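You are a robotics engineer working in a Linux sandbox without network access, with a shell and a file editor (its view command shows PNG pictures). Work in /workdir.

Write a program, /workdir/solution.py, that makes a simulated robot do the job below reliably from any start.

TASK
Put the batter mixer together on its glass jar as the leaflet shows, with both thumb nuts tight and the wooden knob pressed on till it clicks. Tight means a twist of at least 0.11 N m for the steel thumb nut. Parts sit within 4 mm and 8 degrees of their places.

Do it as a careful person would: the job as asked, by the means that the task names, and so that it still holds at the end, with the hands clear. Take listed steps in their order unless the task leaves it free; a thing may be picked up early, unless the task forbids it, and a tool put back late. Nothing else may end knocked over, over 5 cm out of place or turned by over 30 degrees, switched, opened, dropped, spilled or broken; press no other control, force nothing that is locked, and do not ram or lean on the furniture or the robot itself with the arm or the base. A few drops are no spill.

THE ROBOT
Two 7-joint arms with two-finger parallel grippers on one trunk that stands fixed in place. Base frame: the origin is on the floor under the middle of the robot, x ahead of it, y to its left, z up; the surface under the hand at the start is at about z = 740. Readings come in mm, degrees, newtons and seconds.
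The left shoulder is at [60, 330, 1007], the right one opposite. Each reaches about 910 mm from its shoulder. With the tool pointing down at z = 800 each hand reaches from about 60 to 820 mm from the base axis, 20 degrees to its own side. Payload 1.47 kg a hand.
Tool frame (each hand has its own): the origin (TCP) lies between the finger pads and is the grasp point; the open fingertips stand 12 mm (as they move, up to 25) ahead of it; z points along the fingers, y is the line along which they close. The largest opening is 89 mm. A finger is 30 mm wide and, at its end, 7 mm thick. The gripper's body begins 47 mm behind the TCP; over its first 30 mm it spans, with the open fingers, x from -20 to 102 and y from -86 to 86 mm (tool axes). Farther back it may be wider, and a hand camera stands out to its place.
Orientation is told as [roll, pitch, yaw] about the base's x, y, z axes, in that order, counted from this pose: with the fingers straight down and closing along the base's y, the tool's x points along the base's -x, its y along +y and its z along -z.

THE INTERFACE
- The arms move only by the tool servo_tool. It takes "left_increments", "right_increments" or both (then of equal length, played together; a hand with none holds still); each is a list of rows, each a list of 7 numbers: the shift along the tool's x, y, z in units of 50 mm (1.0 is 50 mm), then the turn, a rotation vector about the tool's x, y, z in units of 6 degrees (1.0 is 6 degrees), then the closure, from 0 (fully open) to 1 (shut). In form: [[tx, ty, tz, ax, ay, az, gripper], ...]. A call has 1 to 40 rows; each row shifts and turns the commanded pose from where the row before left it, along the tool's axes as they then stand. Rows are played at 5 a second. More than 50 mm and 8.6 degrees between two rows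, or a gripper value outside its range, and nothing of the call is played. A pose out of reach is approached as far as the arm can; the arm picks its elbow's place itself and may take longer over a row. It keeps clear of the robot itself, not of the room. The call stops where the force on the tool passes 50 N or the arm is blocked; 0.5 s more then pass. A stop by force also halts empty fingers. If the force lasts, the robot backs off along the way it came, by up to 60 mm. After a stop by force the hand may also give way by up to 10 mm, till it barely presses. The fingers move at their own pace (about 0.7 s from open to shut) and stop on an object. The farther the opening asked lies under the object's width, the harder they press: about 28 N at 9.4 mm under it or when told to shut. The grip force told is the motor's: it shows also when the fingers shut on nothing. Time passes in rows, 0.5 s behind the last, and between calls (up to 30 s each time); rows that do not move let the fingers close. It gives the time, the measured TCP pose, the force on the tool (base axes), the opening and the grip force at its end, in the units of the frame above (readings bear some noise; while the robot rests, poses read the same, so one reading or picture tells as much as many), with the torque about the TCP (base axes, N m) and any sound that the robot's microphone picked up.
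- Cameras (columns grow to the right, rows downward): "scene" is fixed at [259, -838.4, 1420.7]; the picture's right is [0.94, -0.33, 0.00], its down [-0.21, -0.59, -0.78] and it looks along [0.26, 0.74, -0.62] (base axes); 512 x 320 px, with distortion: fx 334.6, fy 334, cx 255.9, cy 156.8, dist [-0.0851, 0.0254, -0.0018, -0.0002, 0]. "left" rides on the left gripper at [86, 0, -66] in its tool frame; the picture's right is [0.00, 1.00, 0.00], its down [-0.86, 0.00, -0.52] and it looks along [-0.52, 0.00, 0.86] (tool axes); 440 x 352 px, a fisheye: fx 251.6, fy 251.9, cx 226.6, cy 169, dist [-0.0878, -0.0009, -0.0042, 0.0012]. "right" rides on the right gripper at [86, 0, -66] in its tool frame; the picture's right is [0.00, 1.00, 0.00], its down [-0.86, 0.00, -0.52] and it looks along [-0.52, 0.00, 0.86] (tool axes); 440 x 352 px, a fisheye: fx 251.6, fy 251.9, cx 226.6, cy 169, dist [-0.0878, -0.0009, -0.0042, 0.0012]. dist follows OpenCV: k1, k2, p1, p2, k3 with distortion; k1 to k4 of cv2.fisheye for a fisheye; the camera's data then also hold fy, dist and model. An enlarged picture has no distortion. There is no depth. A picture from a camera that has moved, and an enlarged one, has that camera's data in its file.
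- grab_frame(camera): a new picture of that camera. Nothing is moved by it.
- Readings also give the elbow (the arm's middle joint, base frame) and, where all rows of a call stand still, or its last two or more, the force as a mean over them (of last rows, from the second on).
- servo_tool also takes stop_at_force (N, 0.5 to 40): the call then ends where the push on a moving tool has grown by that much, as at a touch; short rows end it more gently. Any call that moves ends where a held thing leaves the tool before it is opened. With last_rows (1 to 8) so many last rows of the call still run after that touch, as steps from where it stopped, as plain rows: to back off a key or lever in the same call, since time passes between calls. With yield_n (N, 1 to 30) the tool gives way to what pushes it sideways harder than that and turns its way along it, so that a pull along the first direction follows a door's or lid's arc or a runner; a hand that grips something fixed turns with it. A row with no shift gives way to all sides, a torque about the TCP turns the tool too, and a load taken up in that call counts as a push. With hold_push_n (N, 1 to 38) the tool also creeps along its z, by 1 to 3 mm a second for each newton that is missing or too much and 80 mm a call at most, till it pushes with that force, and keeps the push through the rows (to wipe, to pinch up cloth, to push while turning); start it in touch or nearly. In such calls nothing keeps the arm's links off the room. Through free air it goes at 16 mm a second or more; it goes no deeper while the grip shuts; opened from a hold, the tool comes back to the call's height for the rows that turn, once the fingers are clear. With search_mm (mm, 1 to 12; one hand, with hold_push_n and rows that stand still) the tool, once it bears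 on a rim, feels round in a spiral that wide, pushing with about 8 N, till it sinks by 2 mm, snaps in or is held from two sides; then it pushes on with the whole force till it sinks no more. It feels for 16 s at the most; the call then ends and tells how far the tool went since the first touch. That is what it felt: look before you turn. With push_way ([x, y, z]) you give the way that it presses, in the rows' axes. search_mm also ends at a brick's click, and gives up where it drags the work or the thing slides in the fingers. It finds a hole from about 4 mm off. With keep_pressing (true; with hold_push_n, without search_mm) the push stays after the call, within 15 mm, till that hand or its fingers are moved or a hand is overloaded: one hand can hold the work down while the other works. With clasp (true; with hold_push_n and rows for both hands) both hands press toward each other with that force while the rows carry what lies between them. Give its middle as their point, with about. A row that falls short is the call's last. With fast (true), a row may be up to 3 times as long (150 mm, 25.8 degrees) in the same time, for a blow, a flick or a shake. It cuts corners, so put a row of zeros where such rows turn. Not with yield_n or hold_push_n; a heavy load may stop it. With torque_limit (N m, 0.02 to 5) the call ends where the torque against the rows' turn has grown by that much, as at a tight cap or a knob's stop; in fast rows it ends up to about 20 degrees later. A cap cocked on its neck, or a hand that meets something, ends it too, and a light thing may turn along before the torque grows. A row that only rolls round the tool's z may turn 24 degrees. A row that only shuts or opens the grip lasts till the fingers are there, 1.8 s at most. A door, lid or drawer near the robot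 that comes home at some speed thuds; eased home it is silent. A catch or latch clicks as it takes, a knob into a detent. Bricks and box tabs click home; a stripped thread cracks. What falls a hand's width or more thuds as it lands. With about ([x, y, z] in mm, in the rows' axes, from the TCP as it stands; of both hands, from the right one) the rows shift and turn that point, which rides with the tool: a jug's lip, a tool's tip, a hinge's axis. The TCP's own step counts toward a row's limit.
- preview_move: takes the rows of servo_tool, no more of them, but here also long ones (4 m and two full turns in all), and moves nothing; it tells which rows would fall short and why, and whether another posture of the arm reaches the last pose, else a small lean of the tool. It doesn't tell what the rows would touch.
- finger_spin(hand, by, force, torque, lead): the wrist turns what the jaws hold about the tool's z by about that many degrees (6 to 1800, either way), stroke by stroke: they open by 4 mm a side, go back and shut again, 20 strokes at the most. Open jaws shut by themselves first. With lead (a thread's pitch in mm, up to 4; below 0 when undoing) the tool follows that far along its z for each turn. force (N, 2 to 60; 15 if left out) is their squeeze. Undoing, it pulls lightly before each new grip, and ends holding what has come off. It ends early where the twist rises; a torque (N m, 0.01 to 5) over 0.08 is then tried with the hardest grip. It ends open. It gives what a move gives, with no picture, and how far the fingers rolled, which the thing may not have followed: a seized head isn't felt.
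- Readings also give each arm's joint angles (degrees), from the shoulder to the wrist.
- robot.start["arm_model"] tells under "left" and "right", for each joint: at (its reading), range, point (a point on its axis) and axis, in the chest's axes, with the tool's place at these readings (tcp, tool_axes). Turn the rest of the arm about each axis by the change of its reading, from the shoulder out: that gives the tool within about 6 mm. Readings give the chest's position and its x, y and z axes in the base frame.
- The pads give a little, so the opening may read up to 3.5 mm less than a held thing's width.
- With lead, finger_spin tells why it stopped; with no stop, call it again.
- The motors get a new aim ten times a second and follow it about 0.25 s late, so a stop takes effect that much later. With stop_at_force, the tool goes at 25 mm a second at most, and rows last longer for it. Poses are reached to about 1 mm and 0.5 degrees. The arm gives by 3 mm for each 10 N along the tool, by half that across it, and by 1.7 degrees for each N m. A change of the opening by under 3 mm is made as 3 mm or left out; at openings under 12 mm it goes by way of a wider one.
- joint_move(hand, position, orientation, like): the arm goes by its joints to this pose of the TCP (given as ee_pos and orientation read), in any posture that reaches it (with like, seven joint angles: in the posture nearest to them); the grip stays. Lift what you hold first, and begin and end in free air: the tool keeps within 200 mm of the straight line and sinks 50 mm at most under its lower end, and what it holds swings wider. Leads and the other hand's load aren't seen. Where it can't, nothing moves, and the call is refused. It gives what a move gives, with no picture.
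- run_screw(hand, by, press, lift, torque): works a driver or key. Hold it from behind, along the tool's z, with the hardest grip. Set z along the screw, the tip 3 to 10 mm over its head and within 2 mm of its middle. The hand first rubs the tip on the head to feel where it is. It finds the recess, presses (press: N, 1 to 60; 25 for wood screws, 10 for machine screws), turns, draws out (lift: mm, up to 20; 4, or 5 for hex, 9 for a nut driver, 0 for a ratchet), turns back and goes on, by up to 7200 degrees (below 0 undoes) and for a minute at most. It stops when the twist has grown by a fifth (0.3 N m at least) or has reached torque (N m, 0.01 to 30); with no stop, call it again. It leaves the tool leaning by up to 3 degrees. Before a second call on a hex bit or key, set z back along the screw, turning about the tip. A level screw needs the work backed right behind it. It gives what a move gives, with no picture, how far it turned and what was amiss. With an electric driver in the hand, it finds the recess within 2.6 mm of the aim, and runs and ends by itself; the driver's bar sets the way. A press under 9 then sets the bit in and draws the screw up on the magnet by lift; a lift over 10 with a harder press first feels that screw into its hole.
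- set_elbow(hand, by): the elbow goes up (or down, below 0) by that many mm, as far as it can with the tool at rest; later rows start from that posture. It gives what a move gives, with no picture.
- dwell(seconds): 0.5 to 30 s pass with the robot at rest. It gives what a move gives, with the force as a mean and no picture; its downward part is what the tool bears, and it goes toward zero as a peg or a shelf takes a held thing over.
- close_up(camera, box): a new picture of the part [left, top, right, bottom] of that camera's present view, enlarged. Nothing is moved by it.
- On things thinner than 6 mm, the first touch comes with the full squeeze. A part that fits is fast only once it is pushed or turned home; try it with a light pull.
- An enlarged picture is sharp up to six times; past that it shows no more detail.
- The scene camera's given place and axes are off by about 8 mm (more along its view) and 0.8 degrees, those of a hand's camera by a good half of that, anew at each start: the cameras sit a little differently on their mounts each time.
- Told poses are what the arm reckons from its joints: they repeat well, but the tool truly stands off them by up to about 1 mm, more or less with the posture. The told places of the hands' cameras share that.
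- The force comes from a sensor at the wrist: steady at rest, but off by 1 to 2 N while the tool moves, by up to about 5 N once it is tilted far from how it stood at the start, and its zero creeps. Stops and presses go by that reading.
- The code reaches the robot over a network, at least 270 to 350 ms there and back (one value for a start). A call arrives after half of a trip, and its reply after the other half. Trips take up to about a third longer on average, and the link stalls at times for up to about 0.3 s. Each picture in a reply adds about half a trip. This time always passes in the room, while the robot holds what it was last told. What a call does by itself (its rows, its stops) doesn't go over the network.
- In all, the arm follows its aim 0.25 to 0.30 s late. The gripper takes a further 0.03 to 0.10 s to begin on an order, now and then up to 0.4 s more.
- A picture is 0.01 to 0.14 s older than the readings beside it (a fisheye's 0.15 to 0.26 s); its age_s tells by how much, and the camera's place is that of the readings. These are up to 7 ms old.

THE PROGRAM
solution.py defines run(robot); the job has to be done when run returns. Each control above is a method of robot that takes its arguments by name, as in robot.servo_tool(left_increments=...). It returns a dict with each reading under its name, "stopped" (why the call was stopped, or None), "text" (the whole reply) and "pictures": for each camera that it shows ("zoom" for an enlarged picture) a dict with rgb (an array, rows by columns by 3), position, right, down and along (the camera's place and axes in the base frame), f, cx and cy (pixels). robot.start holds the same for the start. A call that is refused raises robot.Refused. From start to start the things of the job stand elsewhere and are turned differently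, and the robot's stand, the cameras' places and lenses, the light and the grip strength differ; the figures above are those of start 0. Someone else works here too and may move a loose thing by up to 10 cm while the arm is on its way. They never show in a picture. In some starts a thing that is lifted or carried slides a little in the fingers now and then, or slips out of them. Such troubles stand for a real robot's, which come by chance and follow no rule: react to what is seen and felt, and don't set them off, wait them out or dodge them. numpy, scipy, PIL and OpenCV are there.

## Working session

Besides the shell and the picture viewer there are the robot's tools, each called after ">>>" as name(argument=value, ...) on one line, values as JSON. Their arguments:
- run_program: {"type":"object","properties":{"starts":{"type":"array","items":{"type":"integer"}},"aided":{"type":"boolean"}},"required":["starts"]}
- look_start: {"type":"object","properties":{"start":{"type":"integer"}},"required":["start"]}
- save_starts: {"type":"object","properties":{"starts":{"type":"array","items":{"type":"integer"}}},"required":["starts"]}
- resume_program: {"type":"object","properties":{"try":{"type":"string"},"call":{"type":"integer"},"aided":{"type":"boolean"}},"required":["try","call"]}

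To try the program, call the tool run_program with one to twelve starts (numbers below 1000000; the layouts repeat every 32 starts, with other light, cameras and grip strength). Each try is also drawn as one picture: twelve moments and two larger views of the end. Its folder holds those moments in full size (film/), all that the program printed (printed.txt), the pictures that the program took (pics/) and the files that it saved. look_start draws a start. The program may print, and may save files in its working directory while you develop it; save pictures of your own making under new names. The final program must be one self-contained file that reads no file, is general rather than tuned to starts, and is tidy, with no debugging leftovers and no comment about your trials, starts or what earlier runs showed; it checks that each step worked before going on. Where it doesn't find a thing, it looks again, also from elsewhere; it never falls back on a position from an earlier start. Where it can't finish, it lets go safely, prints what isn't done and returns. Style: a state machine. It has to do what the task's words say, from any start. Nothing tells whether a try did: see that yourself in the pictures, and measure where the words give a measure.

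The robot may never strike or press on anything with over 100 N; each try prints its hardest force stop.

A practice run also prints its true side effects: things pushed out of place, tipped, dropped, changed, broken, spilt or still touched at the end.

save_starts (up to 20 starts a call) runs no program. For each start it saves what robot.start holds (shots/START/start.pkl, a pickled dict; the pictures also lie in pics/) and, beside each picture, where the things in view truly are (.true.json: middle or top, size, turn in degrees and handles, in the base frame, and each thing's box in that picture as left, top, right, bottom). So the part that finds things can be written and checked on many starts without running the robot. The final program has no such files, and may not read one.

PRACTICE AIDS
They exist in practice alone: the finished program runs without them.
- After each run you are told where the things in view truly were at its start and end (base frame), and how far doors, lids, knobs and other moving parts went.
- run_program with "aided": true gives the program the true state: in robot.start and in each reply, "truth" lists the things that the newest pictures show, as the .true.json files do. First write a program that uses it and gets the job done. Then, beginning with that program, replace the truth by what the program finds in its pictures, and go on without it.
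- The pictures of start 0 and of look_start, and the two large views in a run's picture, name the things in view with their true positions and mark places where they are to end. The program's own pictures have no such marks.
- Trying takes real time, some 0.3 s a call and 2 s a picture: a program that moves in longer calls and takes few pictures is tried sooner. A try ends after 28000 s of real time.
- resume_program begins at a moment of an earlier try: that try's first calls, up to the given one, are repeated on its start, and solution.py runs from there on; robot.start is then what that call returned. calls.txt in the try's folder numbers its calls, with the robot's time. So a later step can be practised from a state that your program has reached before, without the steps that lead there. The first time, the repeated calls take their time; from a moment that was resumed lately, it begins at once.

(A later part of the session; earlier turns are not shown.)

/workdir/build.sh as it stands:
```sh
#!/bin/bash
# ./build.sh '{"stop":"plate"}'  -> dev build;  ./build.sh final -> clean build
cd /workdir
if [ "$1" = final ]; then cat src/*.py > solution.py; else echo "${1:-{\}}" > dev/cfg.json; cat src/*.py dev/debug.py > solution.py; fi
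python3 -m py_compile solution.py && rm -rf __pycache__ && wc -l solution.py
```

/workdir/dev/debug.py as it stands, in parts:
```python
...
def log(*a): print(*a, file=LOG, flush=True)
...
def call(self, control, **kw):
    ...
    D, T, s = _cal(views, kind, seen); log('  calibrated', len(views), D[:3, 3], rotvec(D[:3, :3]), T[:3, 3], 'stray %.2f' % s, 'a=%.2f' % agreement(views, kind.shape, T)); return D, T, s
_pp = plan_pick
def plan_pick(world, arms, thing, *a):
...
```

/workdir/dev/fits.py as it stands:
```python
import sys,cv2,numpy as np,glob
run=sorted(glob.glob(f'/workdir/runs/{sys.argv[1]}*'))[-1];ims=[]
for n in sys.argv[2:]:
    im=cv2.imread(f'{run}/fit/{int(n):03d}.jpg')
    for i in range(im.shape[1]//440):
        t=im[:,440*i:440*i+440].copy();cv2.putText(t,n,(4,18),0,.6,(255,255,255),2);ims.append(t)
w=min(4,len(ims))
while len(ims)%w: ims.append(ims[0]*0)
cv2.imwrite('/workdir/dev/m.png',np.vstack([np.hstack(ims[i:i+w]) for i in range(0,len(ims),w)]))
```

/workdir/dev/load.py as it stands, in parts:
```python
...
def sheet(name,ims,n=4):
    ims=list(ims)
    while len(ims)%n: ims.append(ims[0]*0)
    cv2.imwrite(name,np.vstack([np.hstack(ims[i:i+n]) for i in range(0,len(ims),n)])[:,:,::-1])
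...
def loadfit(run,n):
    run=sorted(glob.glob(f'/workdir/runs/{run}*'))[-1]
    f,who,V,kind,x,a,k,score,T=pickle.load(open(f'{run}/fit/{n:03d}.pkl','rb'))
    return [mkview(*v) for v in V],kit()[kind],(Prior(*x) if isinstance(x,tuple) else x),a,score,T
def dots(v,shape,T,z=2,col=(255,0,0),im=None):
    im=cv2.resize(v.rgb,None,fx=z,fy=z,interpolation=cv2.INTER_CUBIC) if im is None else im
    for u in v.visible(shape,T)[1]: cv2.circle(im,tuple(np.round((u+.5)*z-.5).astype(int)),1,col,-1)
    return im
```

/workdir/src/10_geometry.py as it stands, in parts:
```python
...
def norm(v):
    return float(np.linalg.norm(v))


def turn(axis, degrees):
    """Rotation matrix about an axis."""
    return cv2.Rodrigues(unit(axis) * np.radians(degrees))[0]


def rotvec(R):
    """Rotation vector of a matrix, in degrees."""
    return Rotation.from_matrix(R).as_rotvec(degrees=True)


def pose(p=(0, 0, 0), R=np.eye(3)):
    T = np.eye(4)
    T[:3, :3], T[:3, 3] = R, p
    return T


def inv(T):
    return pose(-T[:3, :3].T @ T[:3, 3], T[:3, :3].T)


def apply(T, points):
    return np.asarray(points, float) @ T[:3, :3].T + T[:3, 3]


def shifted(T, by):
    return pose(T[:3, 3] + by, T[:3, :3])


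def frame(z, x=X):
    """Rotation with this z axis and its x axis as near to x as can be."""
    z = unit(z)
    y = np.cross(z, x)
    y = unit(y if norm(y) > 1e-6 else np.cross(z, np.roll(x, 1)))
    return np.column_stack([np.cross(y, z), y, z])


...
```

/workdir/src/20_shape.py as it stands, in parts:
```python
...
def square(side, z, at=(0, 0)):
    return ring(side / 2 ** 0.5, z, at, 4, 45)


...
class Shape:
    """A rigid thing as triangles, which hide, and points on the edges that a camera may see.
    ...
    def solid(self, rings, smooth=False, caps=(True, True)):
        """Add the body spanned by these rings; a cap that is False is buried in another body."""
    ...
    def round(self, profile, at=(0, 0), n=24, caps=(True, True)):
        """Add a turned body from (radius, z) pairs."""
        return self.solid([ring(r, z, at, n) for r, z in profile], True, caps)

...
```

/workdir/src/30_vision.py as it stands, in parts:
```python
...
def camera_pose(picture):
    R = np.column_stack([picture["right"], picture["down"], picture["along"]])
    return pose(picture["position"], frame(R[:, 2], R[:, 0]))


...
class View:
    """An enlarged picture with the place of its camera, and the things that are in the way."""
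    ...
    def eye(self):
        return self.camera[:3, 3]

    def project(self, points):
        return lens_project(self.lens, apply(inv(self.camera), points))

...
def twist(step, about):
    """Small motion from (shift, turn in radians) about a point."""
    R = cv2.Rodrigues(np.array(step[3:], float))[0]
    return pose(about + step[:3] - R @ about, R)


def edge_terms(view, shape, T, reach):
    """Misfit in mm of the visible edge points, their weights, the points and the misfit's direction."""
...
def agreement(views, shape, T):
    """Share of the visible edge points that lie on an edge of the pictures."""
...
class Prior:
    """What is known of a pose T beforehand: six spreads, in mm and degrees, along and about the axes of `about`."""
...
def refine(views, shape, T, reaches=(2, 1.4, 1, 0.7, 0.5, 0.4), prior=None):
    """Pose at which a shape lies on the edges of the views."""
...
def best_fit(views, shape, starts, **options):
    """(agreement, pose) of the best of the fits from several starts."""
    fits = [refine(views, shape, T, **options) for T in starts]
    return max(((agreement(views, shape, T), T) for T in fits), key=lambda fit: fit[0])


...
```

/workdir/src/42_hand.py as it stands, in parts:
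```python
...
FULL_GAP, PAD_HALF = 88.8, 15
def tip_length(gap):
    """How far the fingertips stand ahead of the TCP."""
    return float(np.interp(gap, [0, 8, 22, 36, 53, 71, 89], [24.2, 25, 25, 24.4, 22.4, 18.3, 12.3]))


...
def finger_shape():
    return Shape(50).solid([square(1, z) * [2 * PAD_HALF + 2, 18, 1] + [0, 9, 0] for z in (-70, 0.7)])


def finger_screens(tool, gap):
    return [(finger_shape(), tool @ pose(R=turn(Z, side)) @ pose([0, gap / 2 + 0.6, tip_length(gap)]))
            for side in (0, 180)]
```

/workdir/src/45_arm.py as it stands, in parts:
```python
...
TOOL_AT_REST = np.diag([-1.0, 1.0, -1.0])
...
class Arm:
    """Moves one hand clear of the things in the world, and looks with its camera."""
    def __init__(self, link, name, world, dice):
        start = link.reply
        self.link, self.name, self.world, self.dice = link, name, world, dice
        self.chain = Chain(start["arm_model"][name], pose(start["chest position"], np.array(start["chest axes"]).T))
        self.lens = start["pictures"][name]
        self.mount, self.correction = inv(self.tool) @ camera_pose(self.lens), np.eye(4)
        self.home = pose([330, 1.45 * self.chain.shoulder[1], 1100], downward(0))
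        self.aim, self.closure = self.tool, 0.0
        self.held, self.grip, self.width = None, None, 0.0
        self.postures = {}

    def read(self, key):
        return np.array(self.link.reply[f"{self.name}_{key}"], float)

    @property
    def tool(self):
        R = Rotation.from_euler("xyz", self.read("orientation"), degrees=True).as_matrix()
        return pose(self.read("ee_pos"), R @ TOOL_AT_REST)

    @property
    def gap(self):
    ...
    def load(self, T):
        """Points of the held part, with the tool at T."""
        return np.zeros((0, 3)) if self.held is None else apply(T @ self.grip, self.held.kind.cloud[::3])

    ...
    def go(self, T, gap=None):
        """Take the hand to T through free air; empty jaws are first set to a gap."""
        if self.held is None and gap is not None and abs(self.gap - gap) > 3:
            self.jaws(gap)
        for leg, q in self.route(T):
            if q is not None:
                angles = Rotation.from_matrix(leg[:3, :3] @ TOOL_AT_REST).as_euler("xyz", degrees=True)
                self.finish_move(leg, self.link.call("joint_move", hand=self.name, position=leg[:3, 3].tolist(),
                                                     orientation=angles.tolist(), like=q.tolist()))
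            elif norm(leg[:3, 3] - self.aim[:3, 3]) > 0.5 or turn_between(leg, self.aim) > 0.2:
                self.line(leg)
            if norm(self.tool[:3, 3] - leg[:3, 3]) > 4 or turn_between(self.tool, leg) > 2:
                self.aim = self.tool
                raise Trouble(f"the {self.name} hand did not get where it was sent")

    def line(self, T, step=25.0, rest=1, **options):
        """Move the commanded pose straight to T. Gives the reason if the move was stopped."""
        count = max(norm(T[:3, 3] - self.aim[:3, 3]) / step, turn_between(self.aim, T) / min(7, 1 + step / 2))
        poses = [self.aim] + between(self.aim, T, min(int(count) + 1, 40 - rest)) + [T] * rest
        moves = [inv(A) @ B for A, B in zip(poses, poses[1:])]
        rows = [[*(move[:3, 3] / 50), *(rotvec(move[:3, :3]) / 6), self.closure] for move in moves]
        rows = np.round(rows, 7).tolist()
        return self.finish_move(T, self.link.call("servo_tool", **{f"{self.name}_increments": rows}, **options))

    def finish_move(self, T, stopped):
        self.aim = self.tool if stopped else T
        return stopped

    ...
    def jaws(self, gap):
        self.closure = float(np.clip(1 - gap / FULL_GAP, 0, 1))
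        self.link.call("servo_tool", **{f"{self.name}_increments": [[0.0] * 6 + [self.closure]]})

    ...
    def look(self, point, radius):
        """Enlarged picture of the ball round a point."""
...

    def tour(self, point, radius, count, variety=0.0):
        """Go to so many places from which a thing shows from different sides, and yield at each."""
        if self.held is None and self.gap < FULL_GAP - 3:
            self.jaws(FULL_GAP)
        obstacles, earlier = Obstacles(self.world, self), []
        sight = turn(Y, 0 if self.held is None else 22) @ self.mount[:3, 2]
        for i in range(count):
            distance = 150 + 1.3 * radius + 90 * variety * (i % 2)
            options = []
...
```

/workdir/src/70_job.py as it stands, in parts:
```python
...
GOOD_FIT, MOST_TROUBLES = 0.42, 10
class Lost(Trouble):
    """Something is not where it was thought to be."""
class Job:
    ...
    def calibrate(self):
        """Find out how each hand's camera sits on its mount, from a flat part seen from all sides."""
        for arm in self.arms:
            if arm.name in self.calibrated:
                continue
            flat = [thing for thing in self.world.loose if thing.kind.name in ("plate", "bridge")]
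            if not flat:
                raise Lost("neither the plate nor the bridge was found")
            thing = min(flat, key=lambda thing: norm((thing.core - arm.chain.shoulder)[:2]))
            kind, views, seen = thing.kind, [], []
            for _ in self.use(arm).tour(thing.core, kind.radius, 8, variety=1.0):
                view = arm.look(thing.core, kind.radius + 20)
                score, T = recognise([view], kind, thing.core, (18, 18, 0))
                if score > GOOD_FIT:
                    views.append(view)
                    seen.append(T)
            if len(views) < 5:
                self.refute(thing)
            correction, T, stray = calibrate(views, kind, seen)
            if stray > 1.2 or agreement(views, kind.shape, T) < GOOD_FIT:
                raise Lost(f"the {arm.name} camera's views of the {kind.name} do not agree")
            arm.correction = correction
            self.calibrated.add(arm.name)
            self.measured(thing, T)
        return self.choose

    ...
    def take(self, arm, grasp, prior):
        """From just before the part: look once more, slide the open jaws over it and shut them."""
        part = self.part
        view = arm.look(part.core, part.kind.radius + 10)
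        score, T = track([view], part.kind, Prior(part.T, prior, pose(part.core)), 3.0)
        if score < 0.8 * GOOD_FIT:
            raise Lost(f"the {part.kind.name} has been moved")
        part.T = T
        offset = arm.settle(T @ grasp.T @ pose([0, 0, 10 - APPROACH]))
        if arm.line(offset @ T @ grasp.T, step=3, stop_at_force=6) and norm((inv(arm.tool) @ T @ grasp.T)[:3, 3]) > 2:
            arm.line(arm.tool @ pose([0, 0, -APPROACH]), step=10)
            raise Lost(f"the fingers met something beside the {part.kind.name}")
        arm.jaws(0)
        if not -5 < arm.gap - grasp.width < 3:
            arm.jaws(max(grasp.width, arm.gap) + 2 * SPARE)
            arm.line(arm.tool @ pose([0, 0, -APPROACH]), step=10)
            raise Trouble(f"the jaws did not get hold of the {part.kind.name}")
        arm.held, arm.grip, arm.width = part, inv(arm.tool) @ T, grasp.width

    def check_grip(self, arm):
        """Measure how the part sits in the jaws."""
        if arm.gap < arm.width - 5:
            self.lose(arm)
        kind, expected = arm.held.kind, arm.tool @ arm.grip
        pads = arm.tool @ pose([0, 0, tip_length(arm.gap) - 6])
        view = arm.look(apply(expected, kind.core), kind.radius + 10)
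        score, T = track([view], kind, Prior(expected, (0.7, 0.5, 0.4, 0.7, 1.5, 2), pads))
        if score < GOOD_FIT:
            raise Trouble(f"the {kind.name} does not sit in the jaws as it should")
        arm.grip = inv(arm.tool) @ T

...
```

```bash
cd /workdir && ls runs/010_start0 runs/010_start0/* | head -120; cat runs/010_start0/printed.txt | cut -c1-220 | head -90
```

```text
runs/010_start0/calls.txt
runs/010_start0/film.png
runs/010_start0/printed.txt
runs/010_start0/solution.py
runs/010_start0/survey1.pkl

runs/010_start0:
calls.txt
film
film.png
fit
pics
printed.txt
solution.py
state
survey1.pkl

runs/010_start0/film:
00_0s.png
01_17s.png
02_35s.png
03_49s.png
04_79s.png
05_98s.png
06_120s.png
07_148s.png
08_182s.png
09_207s.png
10_245s.png
11_276s.png

runs/010_start0/fit:
001.jpg
001.pkl
002.jpg
002.pkl
003.jpg
003.pkl
004.jpg
004.pkl
005.jpg
005.pkl
006.jpg
006.pkl
007.jpg
007.pkl
008.jpg
008.pkl
009.jpg
009.pkl
010.jpg
010.pkl
011.jpg
011.pkl
012.jpg
012.pkl
013.jpg
013.pkl
014.jpg
014.pkl
015.jpg
015.pkl
016.jpg
016.pkl
017.jpg
017.pkl
018.jpg
018.pkl
019.jpg
019.pkl
020.jpg
020.pkl
021.jpg
021.pkl
022.jpg
022.pkl
023.jpg
023.pkl
024.jpg
024.pkl
025.jpg
025.pkl
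026.jpg
026.pkl
027.jpg
027.pkl
028.jpg
028.pkl

runs/010_start0/pics:
000_left.json
000_left.png
000_right.json
000_right.png
000_scene.json
000_scene.png
005_zoom.json
005_zoom.png
008_zoom.json
008_zoom.png
011_zoom.json
011_zoom.png
013_zoom.json
013_zoom.png
016_zoom.json
016_zoom.png
018_zoom.json
018_zoom.png
021_zoom.json
021_zoom.png
023_zoom.json
023_zoom.png
026_zoom.json
026_zoom.png
030_zoom.json
030_zoom.png
032_zoom.json
032_zoom.png
035_zoom.json
035_zoom.png
== #0 t=0 real=0 beater 1: survey
   #3 joint_move left {'hand': 'left'} pos [ 311.   448.4 1098.3] F [ 0.  -0.4  0.1] M [ 0.06 -0.01  0.01] gap 88.8 stop=None []
  stock plate 456,203; red gear 579,-395; bridge 571,-283; crank 397,1; brass gear 627,-327; brass gear 608,-278; beater 603,113; beater 666,48; thumb nut 686,-438; thumb nut 549,-497; stand 657,89; stand 659,173; knob 4
== #33 t=58 real=59 beater 1: calibrate
  fit1 calibrate l plate a=0.74 core [453.33 201.77 761.6 ] tilt 0.6 yaw 150.5
   #38 joint_move left {'hand': 'left'} pos [381.4  70.8 941.1] F [-0.9 -0.9  1. ] M [-0.05 -0.03 -0.06] gap 88.8 stop=None []
  fit2 calibrate l plate a=0.74 core [455.53 203.44 761.71] tilt 0.7 yaw 150.5
  fit3 calibrate l plate a=0.78 core [455.38 201.51 761.47] tilt 0.7 yaw 150.4
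   #44 joint_move left {'hand': 'left'} pos [372.2 204.7 972.8] F [-0.3 -0.1  0. ] M [ 0.02 -0.04  0.  ] gap 88.8 stop=None []
  fit4 calibrate l plate a=0.75 core [454.53 202.94 761.12] tilt 0.8 yaw 150.5
   #47 joint_move left {'hand': 'left'} pos [506.5 293.6 941.3] F [2.7 0.7 0.1] M [ 0.04  0.13 -0.26] gap 88.8 stop=None []
  fit5 calibrate l plate a=0.74 core [453.14 201.91 761.79] tilt 0.8 yaw 150.5
  fit6 calibrate l plate a=0.69 core [453.29 202.51 760.71] tilt 0.7 yaw 150.5
  fit7 calibrate l plate a=0.80 core [453.54 202.4  761.08] tilt 0.8 yaw 150.5
  fit8 calibrate l plate a=0.71 core [454.97 201.74 761.03] tilt 0.6 yaw 150.6
  calibrated 8 [-0.71 -2.97 -2.03] [-0.67  0.01  0.28] [454.18 202.27 757.24] stray 0.32 a=0.76
  fit9 calibrate r bridge a=0.86 core [ 569.3  -282.95  759.21] tilt 2.0 yaw 90.1
  fit10 calibrate r bridge a=0.89 core [ 567.7  -283.84  763.38] tilt 0.5 yaw 90.1
  fit11 calibrate r bridge a=0.90 core [ 568.85 -279.27  758.63] tilt 0.5 yaw 90.4
   #64 joint_move right {'hand': 'right'} pos [ 500.6 -241.5  963.9] F [ 0.1  0.2 -0.1] M [-0.03  0.01  0.  ] gap 88.8 stop=None []
  fit12 calibrate r bridge a=0.90 core [ 570.66 -279.64  758.93] tilt 0.4 yaw 89.9
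  fit13 calibrate r bridge a=0.89 core [ 571.17 -277.13  761.71] tilt 0.4 yaw 90.1
  fit14 calibrate r bridge a=0.84 core [ 569.18 -282.92  757.76] tilt 1.6 yaw 90.6
  fit15 calibrate r bridge a=0.88 core [ 571.34 -280.03  760.12] tilt 0.2 yaw 90.1
  fit16 calibrate r bridge a=0.89 core [ 570.04 -278.43  760.56] tilt 0.4 yaw 90.1
  calibrated 8 [-1.75  2.68 -3.59] [ 0.1  -0.    0.16] [ 569.45 -280.98  759.68] stray 0.32 a=0.90
== #73 t=165 real=148 beater 1: choose
== #73 t=165 real=148 beater 1: find
  fit17 find l beater a=0.49 core [600.15 110.12 770.42] tilt 106.1 yaw 0.9
  fit18 find l stand a=0.59 core [655.21  88.45 762.9 ] tilt 0.1 yaw 1.6
  fit19 find l stand a=0.66 core [655.12 173.37 763.05] tilt 0.3 yaw 1.9
== #82 t=182 real=167 beater 1: plan
  plan left cost 3.3 gcost 0.0 tilt 1 side 0 pitch 105 g [-5.45  0.   43.54] room 10.7 0.8s
== #82 t=182 real=170 beater 1: pick
  fit20 take l beater a=0.48 core [599.46 110.35 770.83] tilt 105.8 yaw 0.6 d [-0.69  0.22  0.41] r [-0.07  0.34 -0.07]
   #89 servo_tool left {'stop_at_force': 6} pos [616.8 111.  781.9] F [-0.5  0.   0. ] M [ 0.01 -0.07  0.01] gap 54.0 stop=None []
  fit21 check_grip l beater a=0.40 core [599.74 110.11 815.6 ] tilt 106.0 yaw 1.2 d [ 0.05 -0.06  0.2 ] r [0.33 0.16 0.47]
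!!  ['pick', 'check_grip'] the beater does not sit in the jaws as it should
beater 1: the beater does not sit in the jaws as it should
== #92 t=209 real=194 beater 1: choose
== #92 t=209 real=194 beater 1: hand_over
  fit22 check_grip l beater a=0.45 core [506.66  72.08 888.64] tilt 50.7 yaw -90.3 d [ 0.83 -0.46  0.62] r [0.56 0.64 0.96]
  fit23 take r beater a=0.51 core [505.89  71.46 889.33] tilt 50.5 yaw -90.2 d [-0.77 -0.63  0.69] r [-0.24 -0.42 -0.41]
   #101 servo_tool right {'stop_at_force': 6} pos [503.8  14.2 927.7] F [ 1.  -1.4  1. ] M [0.01 0.1  0.14] gap 24.0 stop=None []
  fit24 check_grip r beater a=0.51 core [504.96  71.56 889.3 ] tilt 50.5 yaw -89.6 d [-0.01 -0.7  -0.14] r [ 0.33  0.06 -0.46]
== #106 t=242 real=235 beater 1: fit
  fit25 inspect r jar a=0.65 core [564.56 -80.82 764.22] tilt 0.1 yaw -90.0 d [-2.18 -2.44  0.22] r [ 0.08  0.05 -0.  ]
  fit26 check_grip r beater a=0.39 core [547.83 -55.15 936.95] tilt 0.6 yaw -90.5 d [-0.24 -0.61 -0.01] r [ 0.19 -0.33  0.6 ]
!!  ['fit', 'check_grip'] the beater does not sit in the jaws as it should
beater 1: the beater does not sit in the jaws as it should
== #114 t=260 real=260 beater 1: choose
== #114 t=260 real=260 beater 1: fit
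  fit27 inspect r jar a=0.64 core [564.5  -80.64 764.11] tilt 0.2 yaw -90.0 d [-0.19 -0.07 -0.1 ] r [-0.04  0.12  0.  ]
  fit28 check_grip r beater a=0.39 core [547.97 -54.25 936.92] tilt 0.1 yaw -90.3 d [ 0.05 -0.31  0.03] r [0.06 0.19 0.32]
!!  ['fit', 'check_grip'] the beater does not sit in the jaws as it should
```

```bash
cd /workdir && python3 -c "
import cv2,numpy as np
a=cv2.imread('start0/pics/000_left.png');b=cv2.imread('runs/010_start0/fit/024.jpg');c=cv2.imread('runs/010_start0/fit/021.jpg')
a=cv2.resize(a,(550,440))
cv2.imwrite('dev/m.png',np.hstack([a,b,c]))"
```

```text
(no output)
```

View /workdir/dev/m.png

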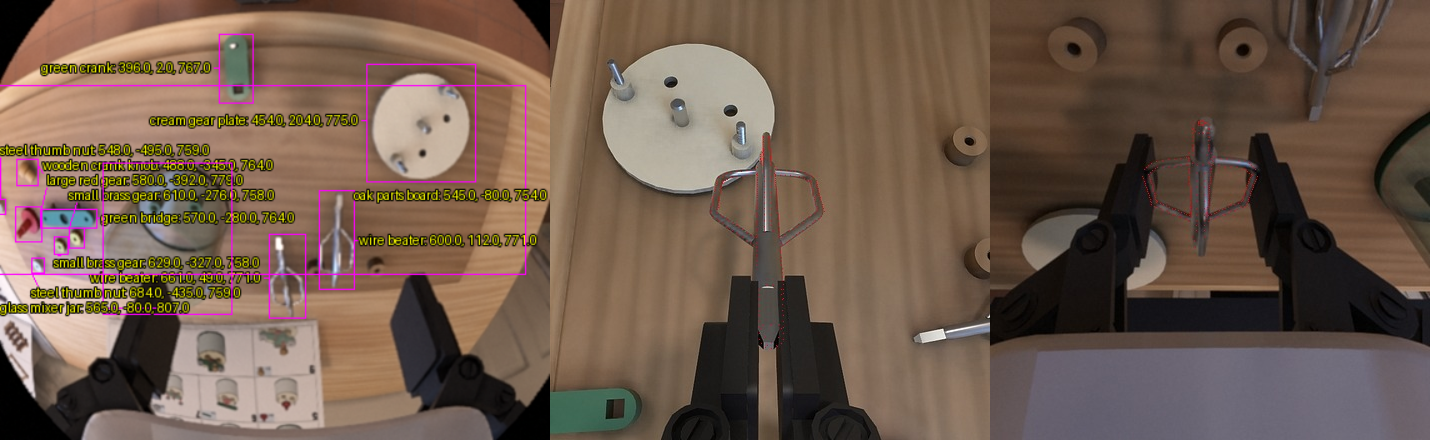

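```bash
cd /workdir && cat > dev/t_pad.py <<'E'
exec(open('/workdir/dev/load.py').read())
def pads(gap):
    t=tip_length(gap); s=Shape(1.0)
    for y in (-1,1):
        s.solid([square(1,z)*[30,7,1]+[0,y*(gap/2+3.5),0] for z in (t-22,t)],False,(False,True))
    return s
ims=[]
for n in (20,21,22,23,24,26):
    V,kind,x,a,sc,T=loadfit('010',n);v=V[0]
    f=[at for s,at in v.screens if s is finger_shape()]
    f=f[:2] if v.name=='left' else f[2:]
    gap=norm(f[0][:3,3]-f[1][:3,3])-1.2
    tool=f[0]@pose([0,-gap/2-.6,-tip_length(gap)])
    v.screens=[]
    s=pads(gap)
    S=refine([v],s,tool,(2,1.5,1,.7,.5,.3,.3),Prior(tool,(2,2,2,.01,.01,.01)))
    print(n,v.name,round(gap,1),(inv(tool)@S)[:3,3],agreement([v],s,S))
    im=dots(v,s,S,3);c=(v.project(apply(tool,[5,0,15]))*3).astype(int)
    im=np.clip((im/255.)**.6*255,0,255).astype(np.uint8)
    ims.append(cv2.getRectSubPix(im,(660,330),tuple(map(float,c))))
sheet('dev/m.png',ims,2)
E
python3 dev/t_pad.py
```

```text
20 left 54.0 [ 0.66  1.52 -1.56] 0.6875422632589697
21 left 43.5 [ 1.16  0.72 -1.5 ] 0.4252901324419743
22 left 43.5 [-2.33  0.64  2.26] 0.7100167851951826
23 right 24.0 [-0.67 -1.18 -1.73] 0.6761685531602084
24 right 6.0 [-2.89 -0.93  1.67] 0.5273477067397083
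26 right 6.0 [-1.23 -1.23 -0.14] 0.4169039016976656
```

View /workdir/dev/m.png

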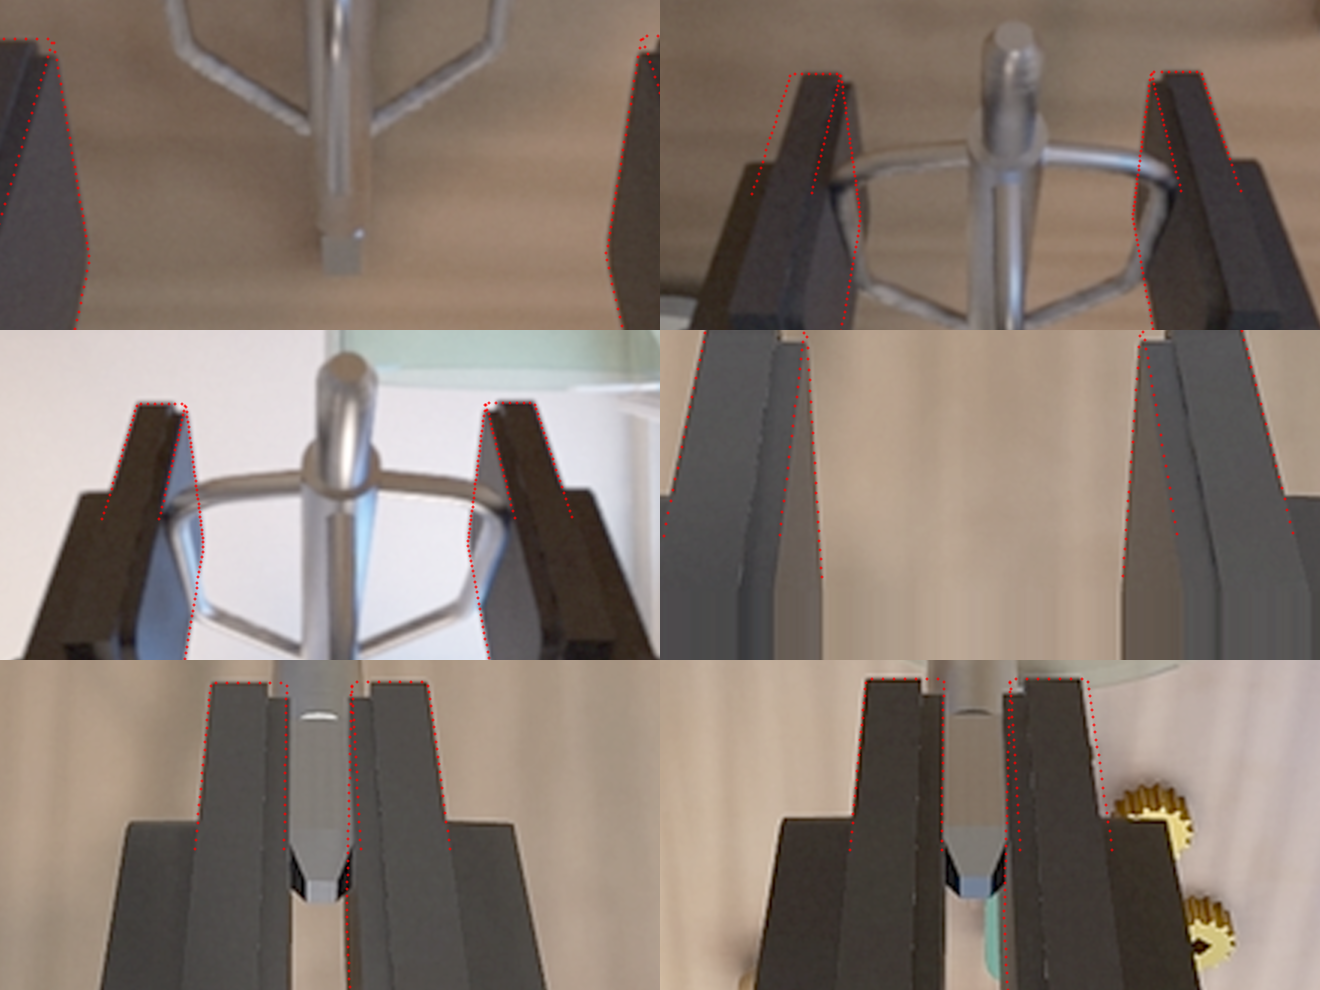

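```bash
cd /workdir && cat > dev/t_pad2.py <<'E'
exec(open('/workdir/dev/load.py').read())
def cal(views,kind,seen,pads,w):
    shape, T, correction = kind.shape, seen[0], np.eye(4)
    size = 12 + 3 * len(views)
    firm = np.r_[[1e-3] * 3, [1] * 3, [4.0 ** -2] * 3, [0.008 ** -2] * 3, [0.25 ** -2] * (size - 12)]
    strays = np.array([apply(T, kind.core) - apply(S, kind.core) for S in seen])
    for reach in (2, 2, 1.5, 1, 0.7, 0.5, 0.5, 0.4):
        H = np.diag(firm)
        g = -firm * np.r_[np.zeros(6), correction[:3, 3], np.radians(rotvec(correction[:3, :3])), strays.ravel()]
        for i, view in enumerate(views):
            view.camera = shifted(view.told @ correction, strays[i])
            misfit, weight, points, slope = edge_terms(view, shape, T, reach)
            R, J = view.camera[:3, :3], np.zeros((len(misfit), size))
            J[:, :12] = np.hstack([slope, np.cross(points - T[:3, 3], slope), -slope @ R, -np.cross(points - view.eye, slope) @ R])
            J[:, 12 + 3 * i:15 + 3 * i] = -slope
            weight = weight * 0.3 / max(0.15, reach / 2) ** 2
            H, g = H + J.T @ (J * weight[:, None]), g + J.T @ (weight * misfit)
        if w:
            p0,want=pads  # point in told-camera frame; wanted camera-frame x
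            q=apply(inv(correction),p0); J=np.zeros(size); J[6]=-1; J[9:12]=-np.cross(q,X)
            H=H+w*np.outer(J,J); g=g+w*J*(want-q[0])
        step = np.linalg.solve(H, g)
        T, correction = twist(step[:6], T[:3, 3]) @ T, correction @ twist(step[6:12], np.zeros(3))
        strays += step[12:].reshape(-1, 3)
    C=np.linalg.inv(H)
    return correction, T, strays, C
for rng,dy in ((range(1,9),0.75),(range(9,17),-1.1)):
    L=[loadfit('010',n) for n in rng];views=[l[0][0] for l in L];seen=[l[5] for l in L];kind=L[0][1]
    D,T,s,C=cal(views,kind,seen,None,0)
    mount=pose([86,0,-66],np.array([[0,1,0],[-.86,0,-.52],[-.52,0,.86]]).T)
    p0=apply(inv(mount),[15,0,20]);q=apply(inv(D),p0)
    J=np.r_[-1,0,0,-np.cross(q,X)]
    print(D[:3,3],rotvec(D[:3,:3]),T[:3,3],'rms stray',s.std().round(3),'sd at pads',np.sqrt(J@C[6:12,6:12]@J).round(2),'dist',[int(norm(v.eye-T[:3,3])) for v in views])
    D,T,s,C=cal(views,kind,seen,(p0,q[0]+dy),400)
    print(D[:3,3],rotvec(D[:3,:3]),T[:3,3],'rms stray',s.std().round(3))
E
python3 dev/t_pad2.py
```

```text
[-0.71 -2.97 -2.03] [-0.67  0.01  0.28] [454.18 202.27 757.24] rms stray 0.125 sd at pads 0.13 dist [240, 329, 239, 328, 239, 330, 240, 330]
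[-1.75 -2.99 -2.03] [-0.67  0.18  0.21] [454.21 202.26 757.23] rms stray 0.195
[-1.75  2.68 -3.59] [ 0.1  -0.    0.16] [ 569.45 -280.98  759.68] rms stray 0.123 sd at pads 0.18 dist [232, 320, 233, 320, 233, 321, 230, 321]
[-0.28  2.67 -3.62] [ 0.1  -0.27 -0.23] [ 569.48 -280.99  759.67] rms stray 0.213
```

```bash
cd /workdir && python3 - <<'E'
import re
def sub(f,a,b,n=1):
    s=open(f).read(); assert a in s,(f,a); open(f,'w').write(s.replace(a,b,n))
sub('src/42_hand.py','''def finger_screens(''','''def blades_shape(gap):
    """The ends of both fingers in the tool frame, without their soft pads."""
    shape, tip = Shape(1), tip_length(gap)
    for y in (-gap / 2 - 4.5, gap / 2 + 4.5):
        shape.solid([square(1, z) * [2 * PAD_HALF, 5, 1] + [0, y, 0] for z in (tip - 18, tip)], caps=(False, True))
    return shape


def finger_screens(''')
f='src/45_arm.py'
sub(f,'''        self.lens = start["pictures"][name]
        self.mount, self.correction = inv(self.tool) @ camera_pose(self.lens), np.eye(4)
''','''        self.lens, self.pads, self.correction = start["pictures"][name], np.eye(4), np.eye(4)
        self.mount = inv(self.tool) @ camera_pose(self.lens)
''')
sub(f,'''    def tool(self):
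        R = Rotation.from_euler("xyz", self.read("orientation"), degrees=True).as_matrix()
        return pose(self.read("ee_pos"), R @ TOOL_AT_REST)
''','''    def tool(self):
        """The tool's pose, with its origin where the pads truly meet."""
        R = Rotation.from_euler("xyz", self.read("orientation"), degrees=True).as_matrix()
        return pose(self.read("ee_pos"), R @ TOOL_AT_REST) @ self.pads
''')
sub(f,'''                self.finish_move(leg, self.link.call("joint_move", hand=self.name, position=leg[:3, 3].tolist(),
                                                     orientation=angles.tolist(), like=q.tolist()))''',
'''                self.finish_move(leg, self.link.call("joint_move", hand=self.name, orientation=angles.tolist(),
                                                     position=(leg @ inv(self.pads))[:3, 3].tolist(), like=q.tolist()))''')
sub(f,'''moves = [inv(A) @ B for A, B in zip(poses, poses[1:])]''','''moves = [self.pads @ inv(A) @ B @ inv(self.pads) for A, B in zip(poses, poses[1:])]''')
sub(f,'''    def tour(self,''','''    def find_pads(self):
        """Measure how far the fingers stand off the told tool. Gives whether they were seen."""
        self.jaws(24)
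        view = self.look(apply(self.tool, [0, 0, 14]), 32)
        view.screens, shape = [], blades_shape(self.gap)
        about = pose(self.tool[:3, 3], frame(apply(self.tool, [PAD_HALF, 0, 20]) - view.eye))
        prior = Prior(self.tool, (2, 2, 0.01, 0.01, 0.01, 0.01), about)
        starts = [self.tool @ pose([0, y, 0]) for y in (-1.5, 0, 1.5)]
        score, T = best_fit([view], shape, starts, reaches=(1.5, 1, 0.7, 0.5, 0.3), prior=prior)
        if score > 0.3:
            offset = pose((inv(self.tool) @ T)[:3, 3])
            self.pads, self.aim, self.mount = self.pads @ offset, self.aim @ offset, inv(offset) @ self.mount
        return score > 0.3

    def tour(self,''')
f='src/70_job.py'
sub(f,'''            arm.correction = correction
''','''            arm.correction = correction
            if not arm.find_pads():
                raise Lost(f"the {arm.name} camera does not show the fingertips")
''')
sub(f,'''        arm.held, arm.grip, arm.width = part, inv(arm.tool) @ T, grasp.width
''','''        slip = (inv(arm.tool) @ T @ grasp.T)[:3, 3] * [1, 0, 1]
        arm.held, arm.grip, arm.width = part, pose(slip) @ inv(grasp.T), grasp.width
''')
sub(f,'''Prior(expected, (0.7, 0.5, 0.4, 0.7, 1.5, 2), pads))
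        if score < GOOD_FIT:''','''Prior(expected, (0.5, 0.15, 0.4, 0.15, 1, 1), pads))
        if score < 0.7 * GOOD_FIT:''')
sub('dev/debug.py','''_pp = plan_pick''','''_fp = Arm.find_pads
def find_pads(self):
    r = _fp(self); log('  pads', self.name, r, self.pads[:3, 3]); return r
Arm.find_pads = find_pads
_pp = plan_pick''')
E
./build.sh '{"stop":"plate","troubles":1}'
```

```text
1943 solution.py
```

>>> run_program(starts=[0])

```text
start 0: the program ran to its end; ended at 281 s after 126 calls; force stops 0; side effects: mixer beater0 is still touched; picture: runs/011_start0/film.png
truly, at the start (base frame, mm): wire beater middle [600.0, 112.0, 771.0], turned -89.0 degrees; wire beater middle [661.0, 49.0, 771.0], turned -81.0 degrees; cream gear plate middle [454.0, 204.0, 775.0], turned 150.0 degrees; small brass gear middle [629.0, -327.0, 758.0], turned 141.0 degrees; small brass gear middle [610.0, -276.0, 758.0], turned 177.0 degrees; large red gear middle [580.0, -392.0, 779.0], turned -116.0 degrees; green bridge middle [570.0, -280.0, 764.0], turned -90.0 degrees; green crank middle [396.0, 2.0, 767.0], turned -178.0 degrees; steel thumb nut middle [548.0, -495.0, 759.0], turned 65.0 degrees; steel thumb nut middle [684.0, -435.0, 759.0], turned -1.0 degrees; wooden crank knob middle [488.0, -345.0, 764.0], turned 107.0 degrees; glass mixer jar middle [565.0, -80.0, 807.0], turned -90.0 degrees; oak parts board middle [545.0, -80.0, 754.0], turned -90.0 degrees
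truly, at the end (base frame, mm): wire beater middle [548.0, -55.0, 937.0], turned 90.0 degrees; wire beater middle [661.0, 49.0, 771.0], turned -81.0 degrees; cream gear plate middle [454.0, 204.0, 775.0], turned 150.0 degrees; small brass gear middle [629.0, -327.0, 758.0], turned 141.0 degrees; small brass gear middle [610.0, -276.0, 758.0], turned 177.0 degrees; large red gear middle [580.0, -392.0, 779.0], turned -116.0 degrees; green bridge middle [570.0, -280.0, 764.0], turned -90.0 degrees; green crank middle [396.0, 2.0, 767.0], turned -178.0 degrees; steel thumb nut middle [548.0, -495.0, 759.0], turned 65.0 degrees; steel thumb nut middle [684.0, -435.0, 759.0], turned -1.0 degrees; wooden crank knob middle [488.0, -345.0, 764.0], turned 107.0 degrees; glass mixer jar middle [565.0, -80.0, 807.0], turned -90.0 degrees; oak parts board middle [545.0, -80.0, 754.0], turned -90.0 degrees; leaflet middle [904.0, -97.0, 873.0], turned -84.0 degrees
beater 1: the beater does not sit in the jaws as it should
```

```bash
cd /workdir && grep -v joint_move runs/011_start0/log.txt | cut -c1-200 | tail -32; python3 dev/fits.py 011 21 22 24 26
```

```text
  fit12 calibrate r bridge a=0.91 core [ 570.56 -279.52  759.36] tilt 0.4 yaw 89.9
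  fit13 calibrate r bridge a=0.89 core [ 571.02 -277.    761.69] tilt 0.3 yaw 90.1
  fit14 calibrate r bridge a=0.85 core [ 569.37 -282.69  758.22] tilt 1.6 yaw 90.6
  fit15 calibrate r bridge a=0.88 core [ 571.38 -280.08  760.15] tilt 0.2 yaw 90.1
  fit16 calibrate r bridge a=0.89 core [ 569.83 -278.13  760.13] tilt 0.4 yaw 90.1
  calibrated 8 [-1.76  2.75 -3.81] [0.11 0.   0.17] [ 569.46 -280.84  759.92] stray 0.34 a=0.90
  pads right True [-0.69  0.66 -0.56]
== #77 t=168 real=150 beater 1: choose
== #77 t=168 real=150 beater 1: find
  fit17 find l beater a=0.50 core [600.07 110.5  770.85] tilt 106.1 yaw 1.0
  fit18 find l stand a=0.60 core [655.05  88.8  763.53] tilt 0.1 yaw 4.0
  fit19 find l stand a=0.67 core [655.08 173.67 763.42] tilt 0.1 yaw 2.2
== #87 t=186 real=168 beater 1: plan
  plan left cost 3.3 gcost 0.0 tilt 1 side 0 pitch 105 g [-5.45  0.   43.54] room 10.7 0.6s
== #87 t=186 real=170 beater 1: pick
  fit20 take l beater a=0.47 core [600.14 110.26 771.11] tilt 106.1 yaw -0.2 d [ 0.07 -0.24  0.26] r [-0.32  0.   -0.14]
   #94 servo_tool left {'stop_at_force': 6} pos [618.7 111.8 781. ] F [-0.2  0.1  0. ] M [-0.01 -0.01  0.01] gap 53.7 stop=None []
  fit21 check_grip l beater a=0.34 core [599.82 110.62 816.31] tilt 106.5 yaw 0.2 d [ 0.1  -0.04  0.34] r [0.03 0.47 0.04]
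== #97 t=212 real=192 beater 1: hand_over
  fit22 check_grip l beater a=0.41 core [506.82  72.   887.75] tilt 49.5 yaw -90.1 d [ 0.35 -0.07  0.02] r [-0.06 -0.43 -0.22]
  fit23 take r beater a=0.45 core [506.72  72.23 888.37] tilt 49.9 yaw -89.5 d [-0.1   0.24  0.62] r [0.39 0.24 0.92]
   #105 servo_tool right {'stop_at_force': 6} pos [503.7  20.4 932.6] F [ 1.1 -1.2  1.1] M [-0.02  0.11  0.14] gap 23.7 stop=None []
  fit24 check_grip r beater a=0.43 core [506.31  71.86 887.94] tilt 49.5 yaw -90.6 d [-0.58 -0.24 -0.31] r [ 0.11 -0.23  0.82]
== #110 t=244 real=231 beater 1: fit
  fit25 inspect r jar a=0.45 core [564.64 -80.96 763.9 ] tilt 1.0 yaw -90.5 d [-3.04 -2.36 -0.1 ] r [-0.56  0.77 -0.53]
  fit26 check_grip r beater a=0.17 core [549.32 -54.97 936.6 ] tilt 0.4 yaw -0.8 d [0.19 0.2  0.39] r [-0.1  -0.32  0.33]
!!  ['fit', 'check_grip'] the beater does not sit in the jaws as it should
== #120 t=265 real=263 beater 1: choose
== #120 t=265 real=263 beater 1: fit
  fit27 inspect r jar a=0.65 core [564.38 -80.96 764.19] tilt 0.0 yaw -90.1 d [ 0.   -0.26  0.28] r [ 0.52 -0.75  0.47]
  fit28 check_grip r beater a=0.20 core [548.6  -54.86 937.69] tilt 0.0 yaw -0.2 d [-0.48  0.11 -0.08] r [-0.01 -0.42  0.1 ]
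!!  ['fit', 'check_grip'] the beater does not sit in the jaws as it should
```

View /workdir/dev/m.png

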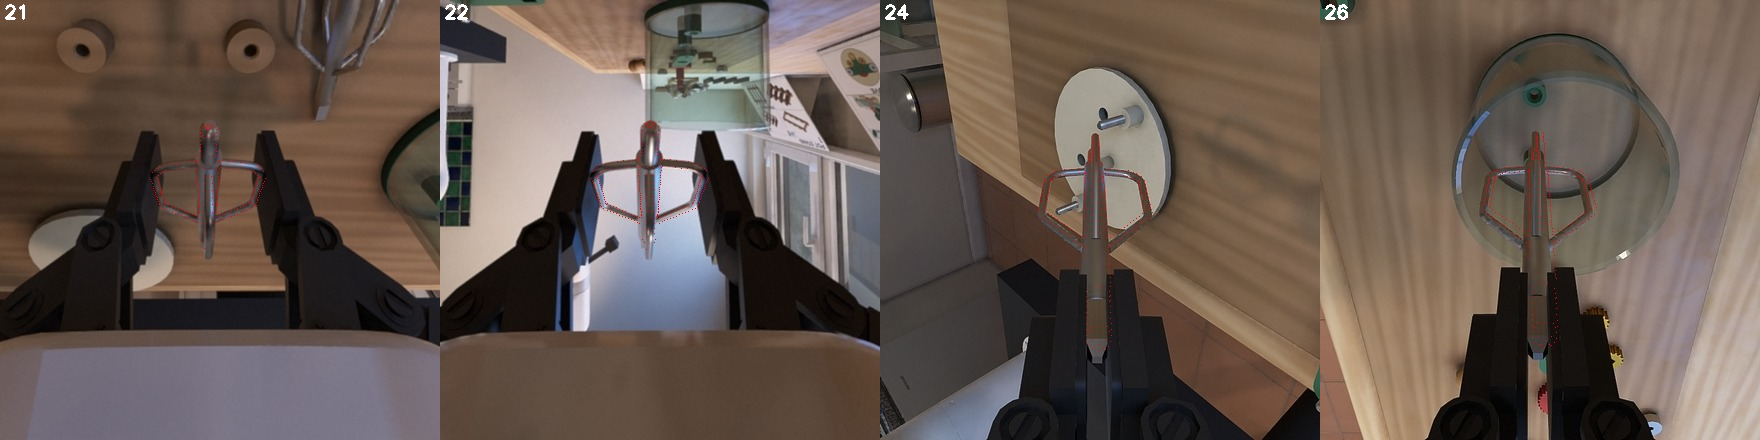

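```bash
cd /workdir && python3 - <<'E'
def sub(f,a,b,n=1):
    s=open(f).read(); assert a in s,(f,a); open(f,'w').write(s.replace(a,b,n))
sub('src/42_hand.py','''def blades_shape(gap):
    """The ends of both fingers in the tool frame, without their soft pads."""
    shape, tip = Shape(1), tip_length(gap)
    for y in (-gap / 2 - 4.5, gap / 2 + 4.5):
        shape.solid([square(1, z) * [2 * PAD_HALF, 5, 1] + [0, y, 0] for z in (tip - 18, tip)], caps=(False, True))
    return shape
''','''def tips_shape(gap):
    """The ends of both fingers in the tool frame: each a blade with a slightly smaller pad."""
    shape, tip = Shape(1), tip_length(gap)
    for side, (inset, thick, out) in itertools.product((-1, 1), ((0, 5, 4.5), (0.7, 2, 1))):
        shape.solid([square(1, z) * [2 * (PAD_HALF - inset), thick, 1] + [0, side * (gap / 2 + out), 0]
                     for z in (tip - 18, tip - inset)], caps=(False, True))
    return shape
''')
sub('src/45_arm.py','blades_shape','tips_shape')
E
grep -n close_up runs/011_start0/calls.txt | sed -n '21p;30p' | cut -c1-200
cat > dev/t_pad.py <<'E'
exec(open('/workdir/dev/load.py').read())
import re
run='/workdir/runs/011_start0'
ims=[]
mount=pose([86,0,-66],frame([-.52,0,.86],[0,1,0]))
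st=pickle.load(open('/workdir/shots/0/start.pkl','rb'))
for n,name,D in ((int(sys.argv[1]),'left',pose([-.71,-2.97,-2.03],turn([-.67,.01,.28],norm([-.67,.01,.28])))),(int(sys.argv[2]),'right',pose([-1.76,2.75,-3.81],turn([.11,0,.17],.2)))):
    p=json.load(open(f'{run}/pics/{n:03d}_zoom.json'));p['rgb']=cv2.imread(f'{run}/pics/{n:03d}_zoom.png')[:,:,::-1].copy()
    v=View(p,name,D)
    mount=inv(pose(st[name+'_ee_pos'],TOOL_AT_REST))@camera_pose(st['pictures'][name])
    tool=v.told@inv(mount);s=tips_shape(23.8)
    about = pose(tool[:3, 3], frame(apply(tool, [PAD_HALF, 0, 20]) - v.eye))
    prior = Prior(tool, (2, 2, 0.01, 0.01, 0.01, 0.01), about)
    for y in (-1.5,0,1.5):
        a,S=best_fit([v],s,[tool@pose([0,y,0])],reaches=(1.5,1,.7,.5,.3),prior=prior);print(name,y,round(a,2),(inv(tool)@S)[:3,3])
    a,S=best_fit([v],s,[tool@pose([0,y,0]) for y in (-1.5,0,1.5)],reaches=(1.5,1,.7,.5,.3),prior=prior)
    im=dots(v,s,S,2);ims.append(cv2.resize(np.clip((im/255.)**.6*255,0,255).astype(np.uint8),(700,600)))
sheet('dev/m.png',ims,2)
E
ls runs/011_start0/pics | grep png | tr '\n' ' '
```

```text
51:51 109.5 s close_up
71:71 158.4 s close_up
000_left.png 000_right.png 000_scene.png 005_zoom.png 008_zoom.png 011_zoom.png 013_zoom.png 016_zoom.png 018_zoom.png 021_zoom.png 023_zoom.png 026_zoom.png 030_zoom.png 032_zoom.png 035_zoom.png 037_zoom.png 040_zoom.png 042_zoom.png 046_zoom.png 051_zoom.png 054_zoom.png 059_zoom.png 064_zoom.png 066_zoom.png 069_zoom.png 072_zoom.png 074_zoom.png 078_zoom.png 081_zoom.png 083_zoom.png 087_zoom.png 089_zoom.png 092_zoom.png 094_zoom.png 096_zoom.png 099_zoom.png 104_zoom.png 105_zoom.png 106_zoom.png 108_zoom.png 109_zoom.png 110_zoom.png 114_zoom.png 122_zoom.png 125_zoom.png 127_zoom.png 138_zoom.png 142_zoom.png 144_zoom.png 149_zoom.png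 151_zoom.png 154_zoom.png 156_zoom.png 
```

```bash
cd /workdir && grep -E "calibrated|pads" runs/011_start0/log.txt; python3 -c "
import cv2,numpy as np
ims=[cv2.resize(cv2.imread(f'runs/011_start0/pics/{n:03d}_zoom.png'),(200,200)) for n in (64,66,69,72,74,78,104,105,106,108,109,110)]
cv2.imwrite('dev/m.png',np.vstack([np.hstack(ims[:6]),np.hstack(ims[6:])]))"
```

```text
  calibrated 8 [-0.8  -2.89 -2.12] [-0.67  0.02  0.27] [454.24 202.29 757.32] stray 0.35 a=0.76
  pads left True [-1.11  1.44 -0.94]
  calibrated 8 [-1.76  2.75 -3.81] [0.11 0.   0.17] [ 569.46 -280.84  759.92] stray 0.34 a=0.90
  pads right True [-0.69  0.66 -0.56]
```

View /workdir/dev/m.png

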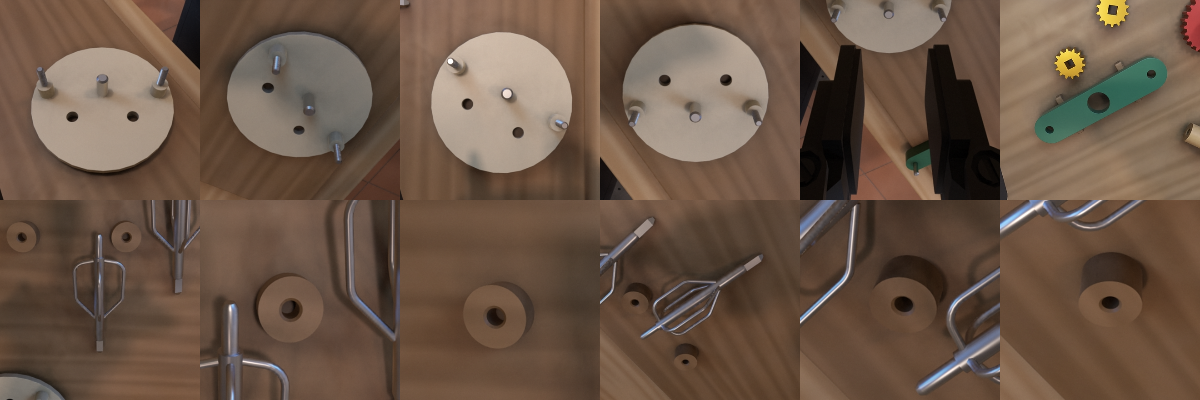

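```bash
cd /workdir && python3 dev/t_pad.py 74 99
```

```text
left -1.5 0.59 [ 0.28 -1.45  0.28]
left 0 0.08 [-0.49 -0.21 -0.42]
left 1.5 0.1 [-0.47  1.18 -0.44]
right -1.5 0.53 [ 0.05 -1.04  0.07]
right 0 0.49 [ 0.03 -0.7   0.04]
right 1.5 0.15 [0.05 1.28 0.  ]
```

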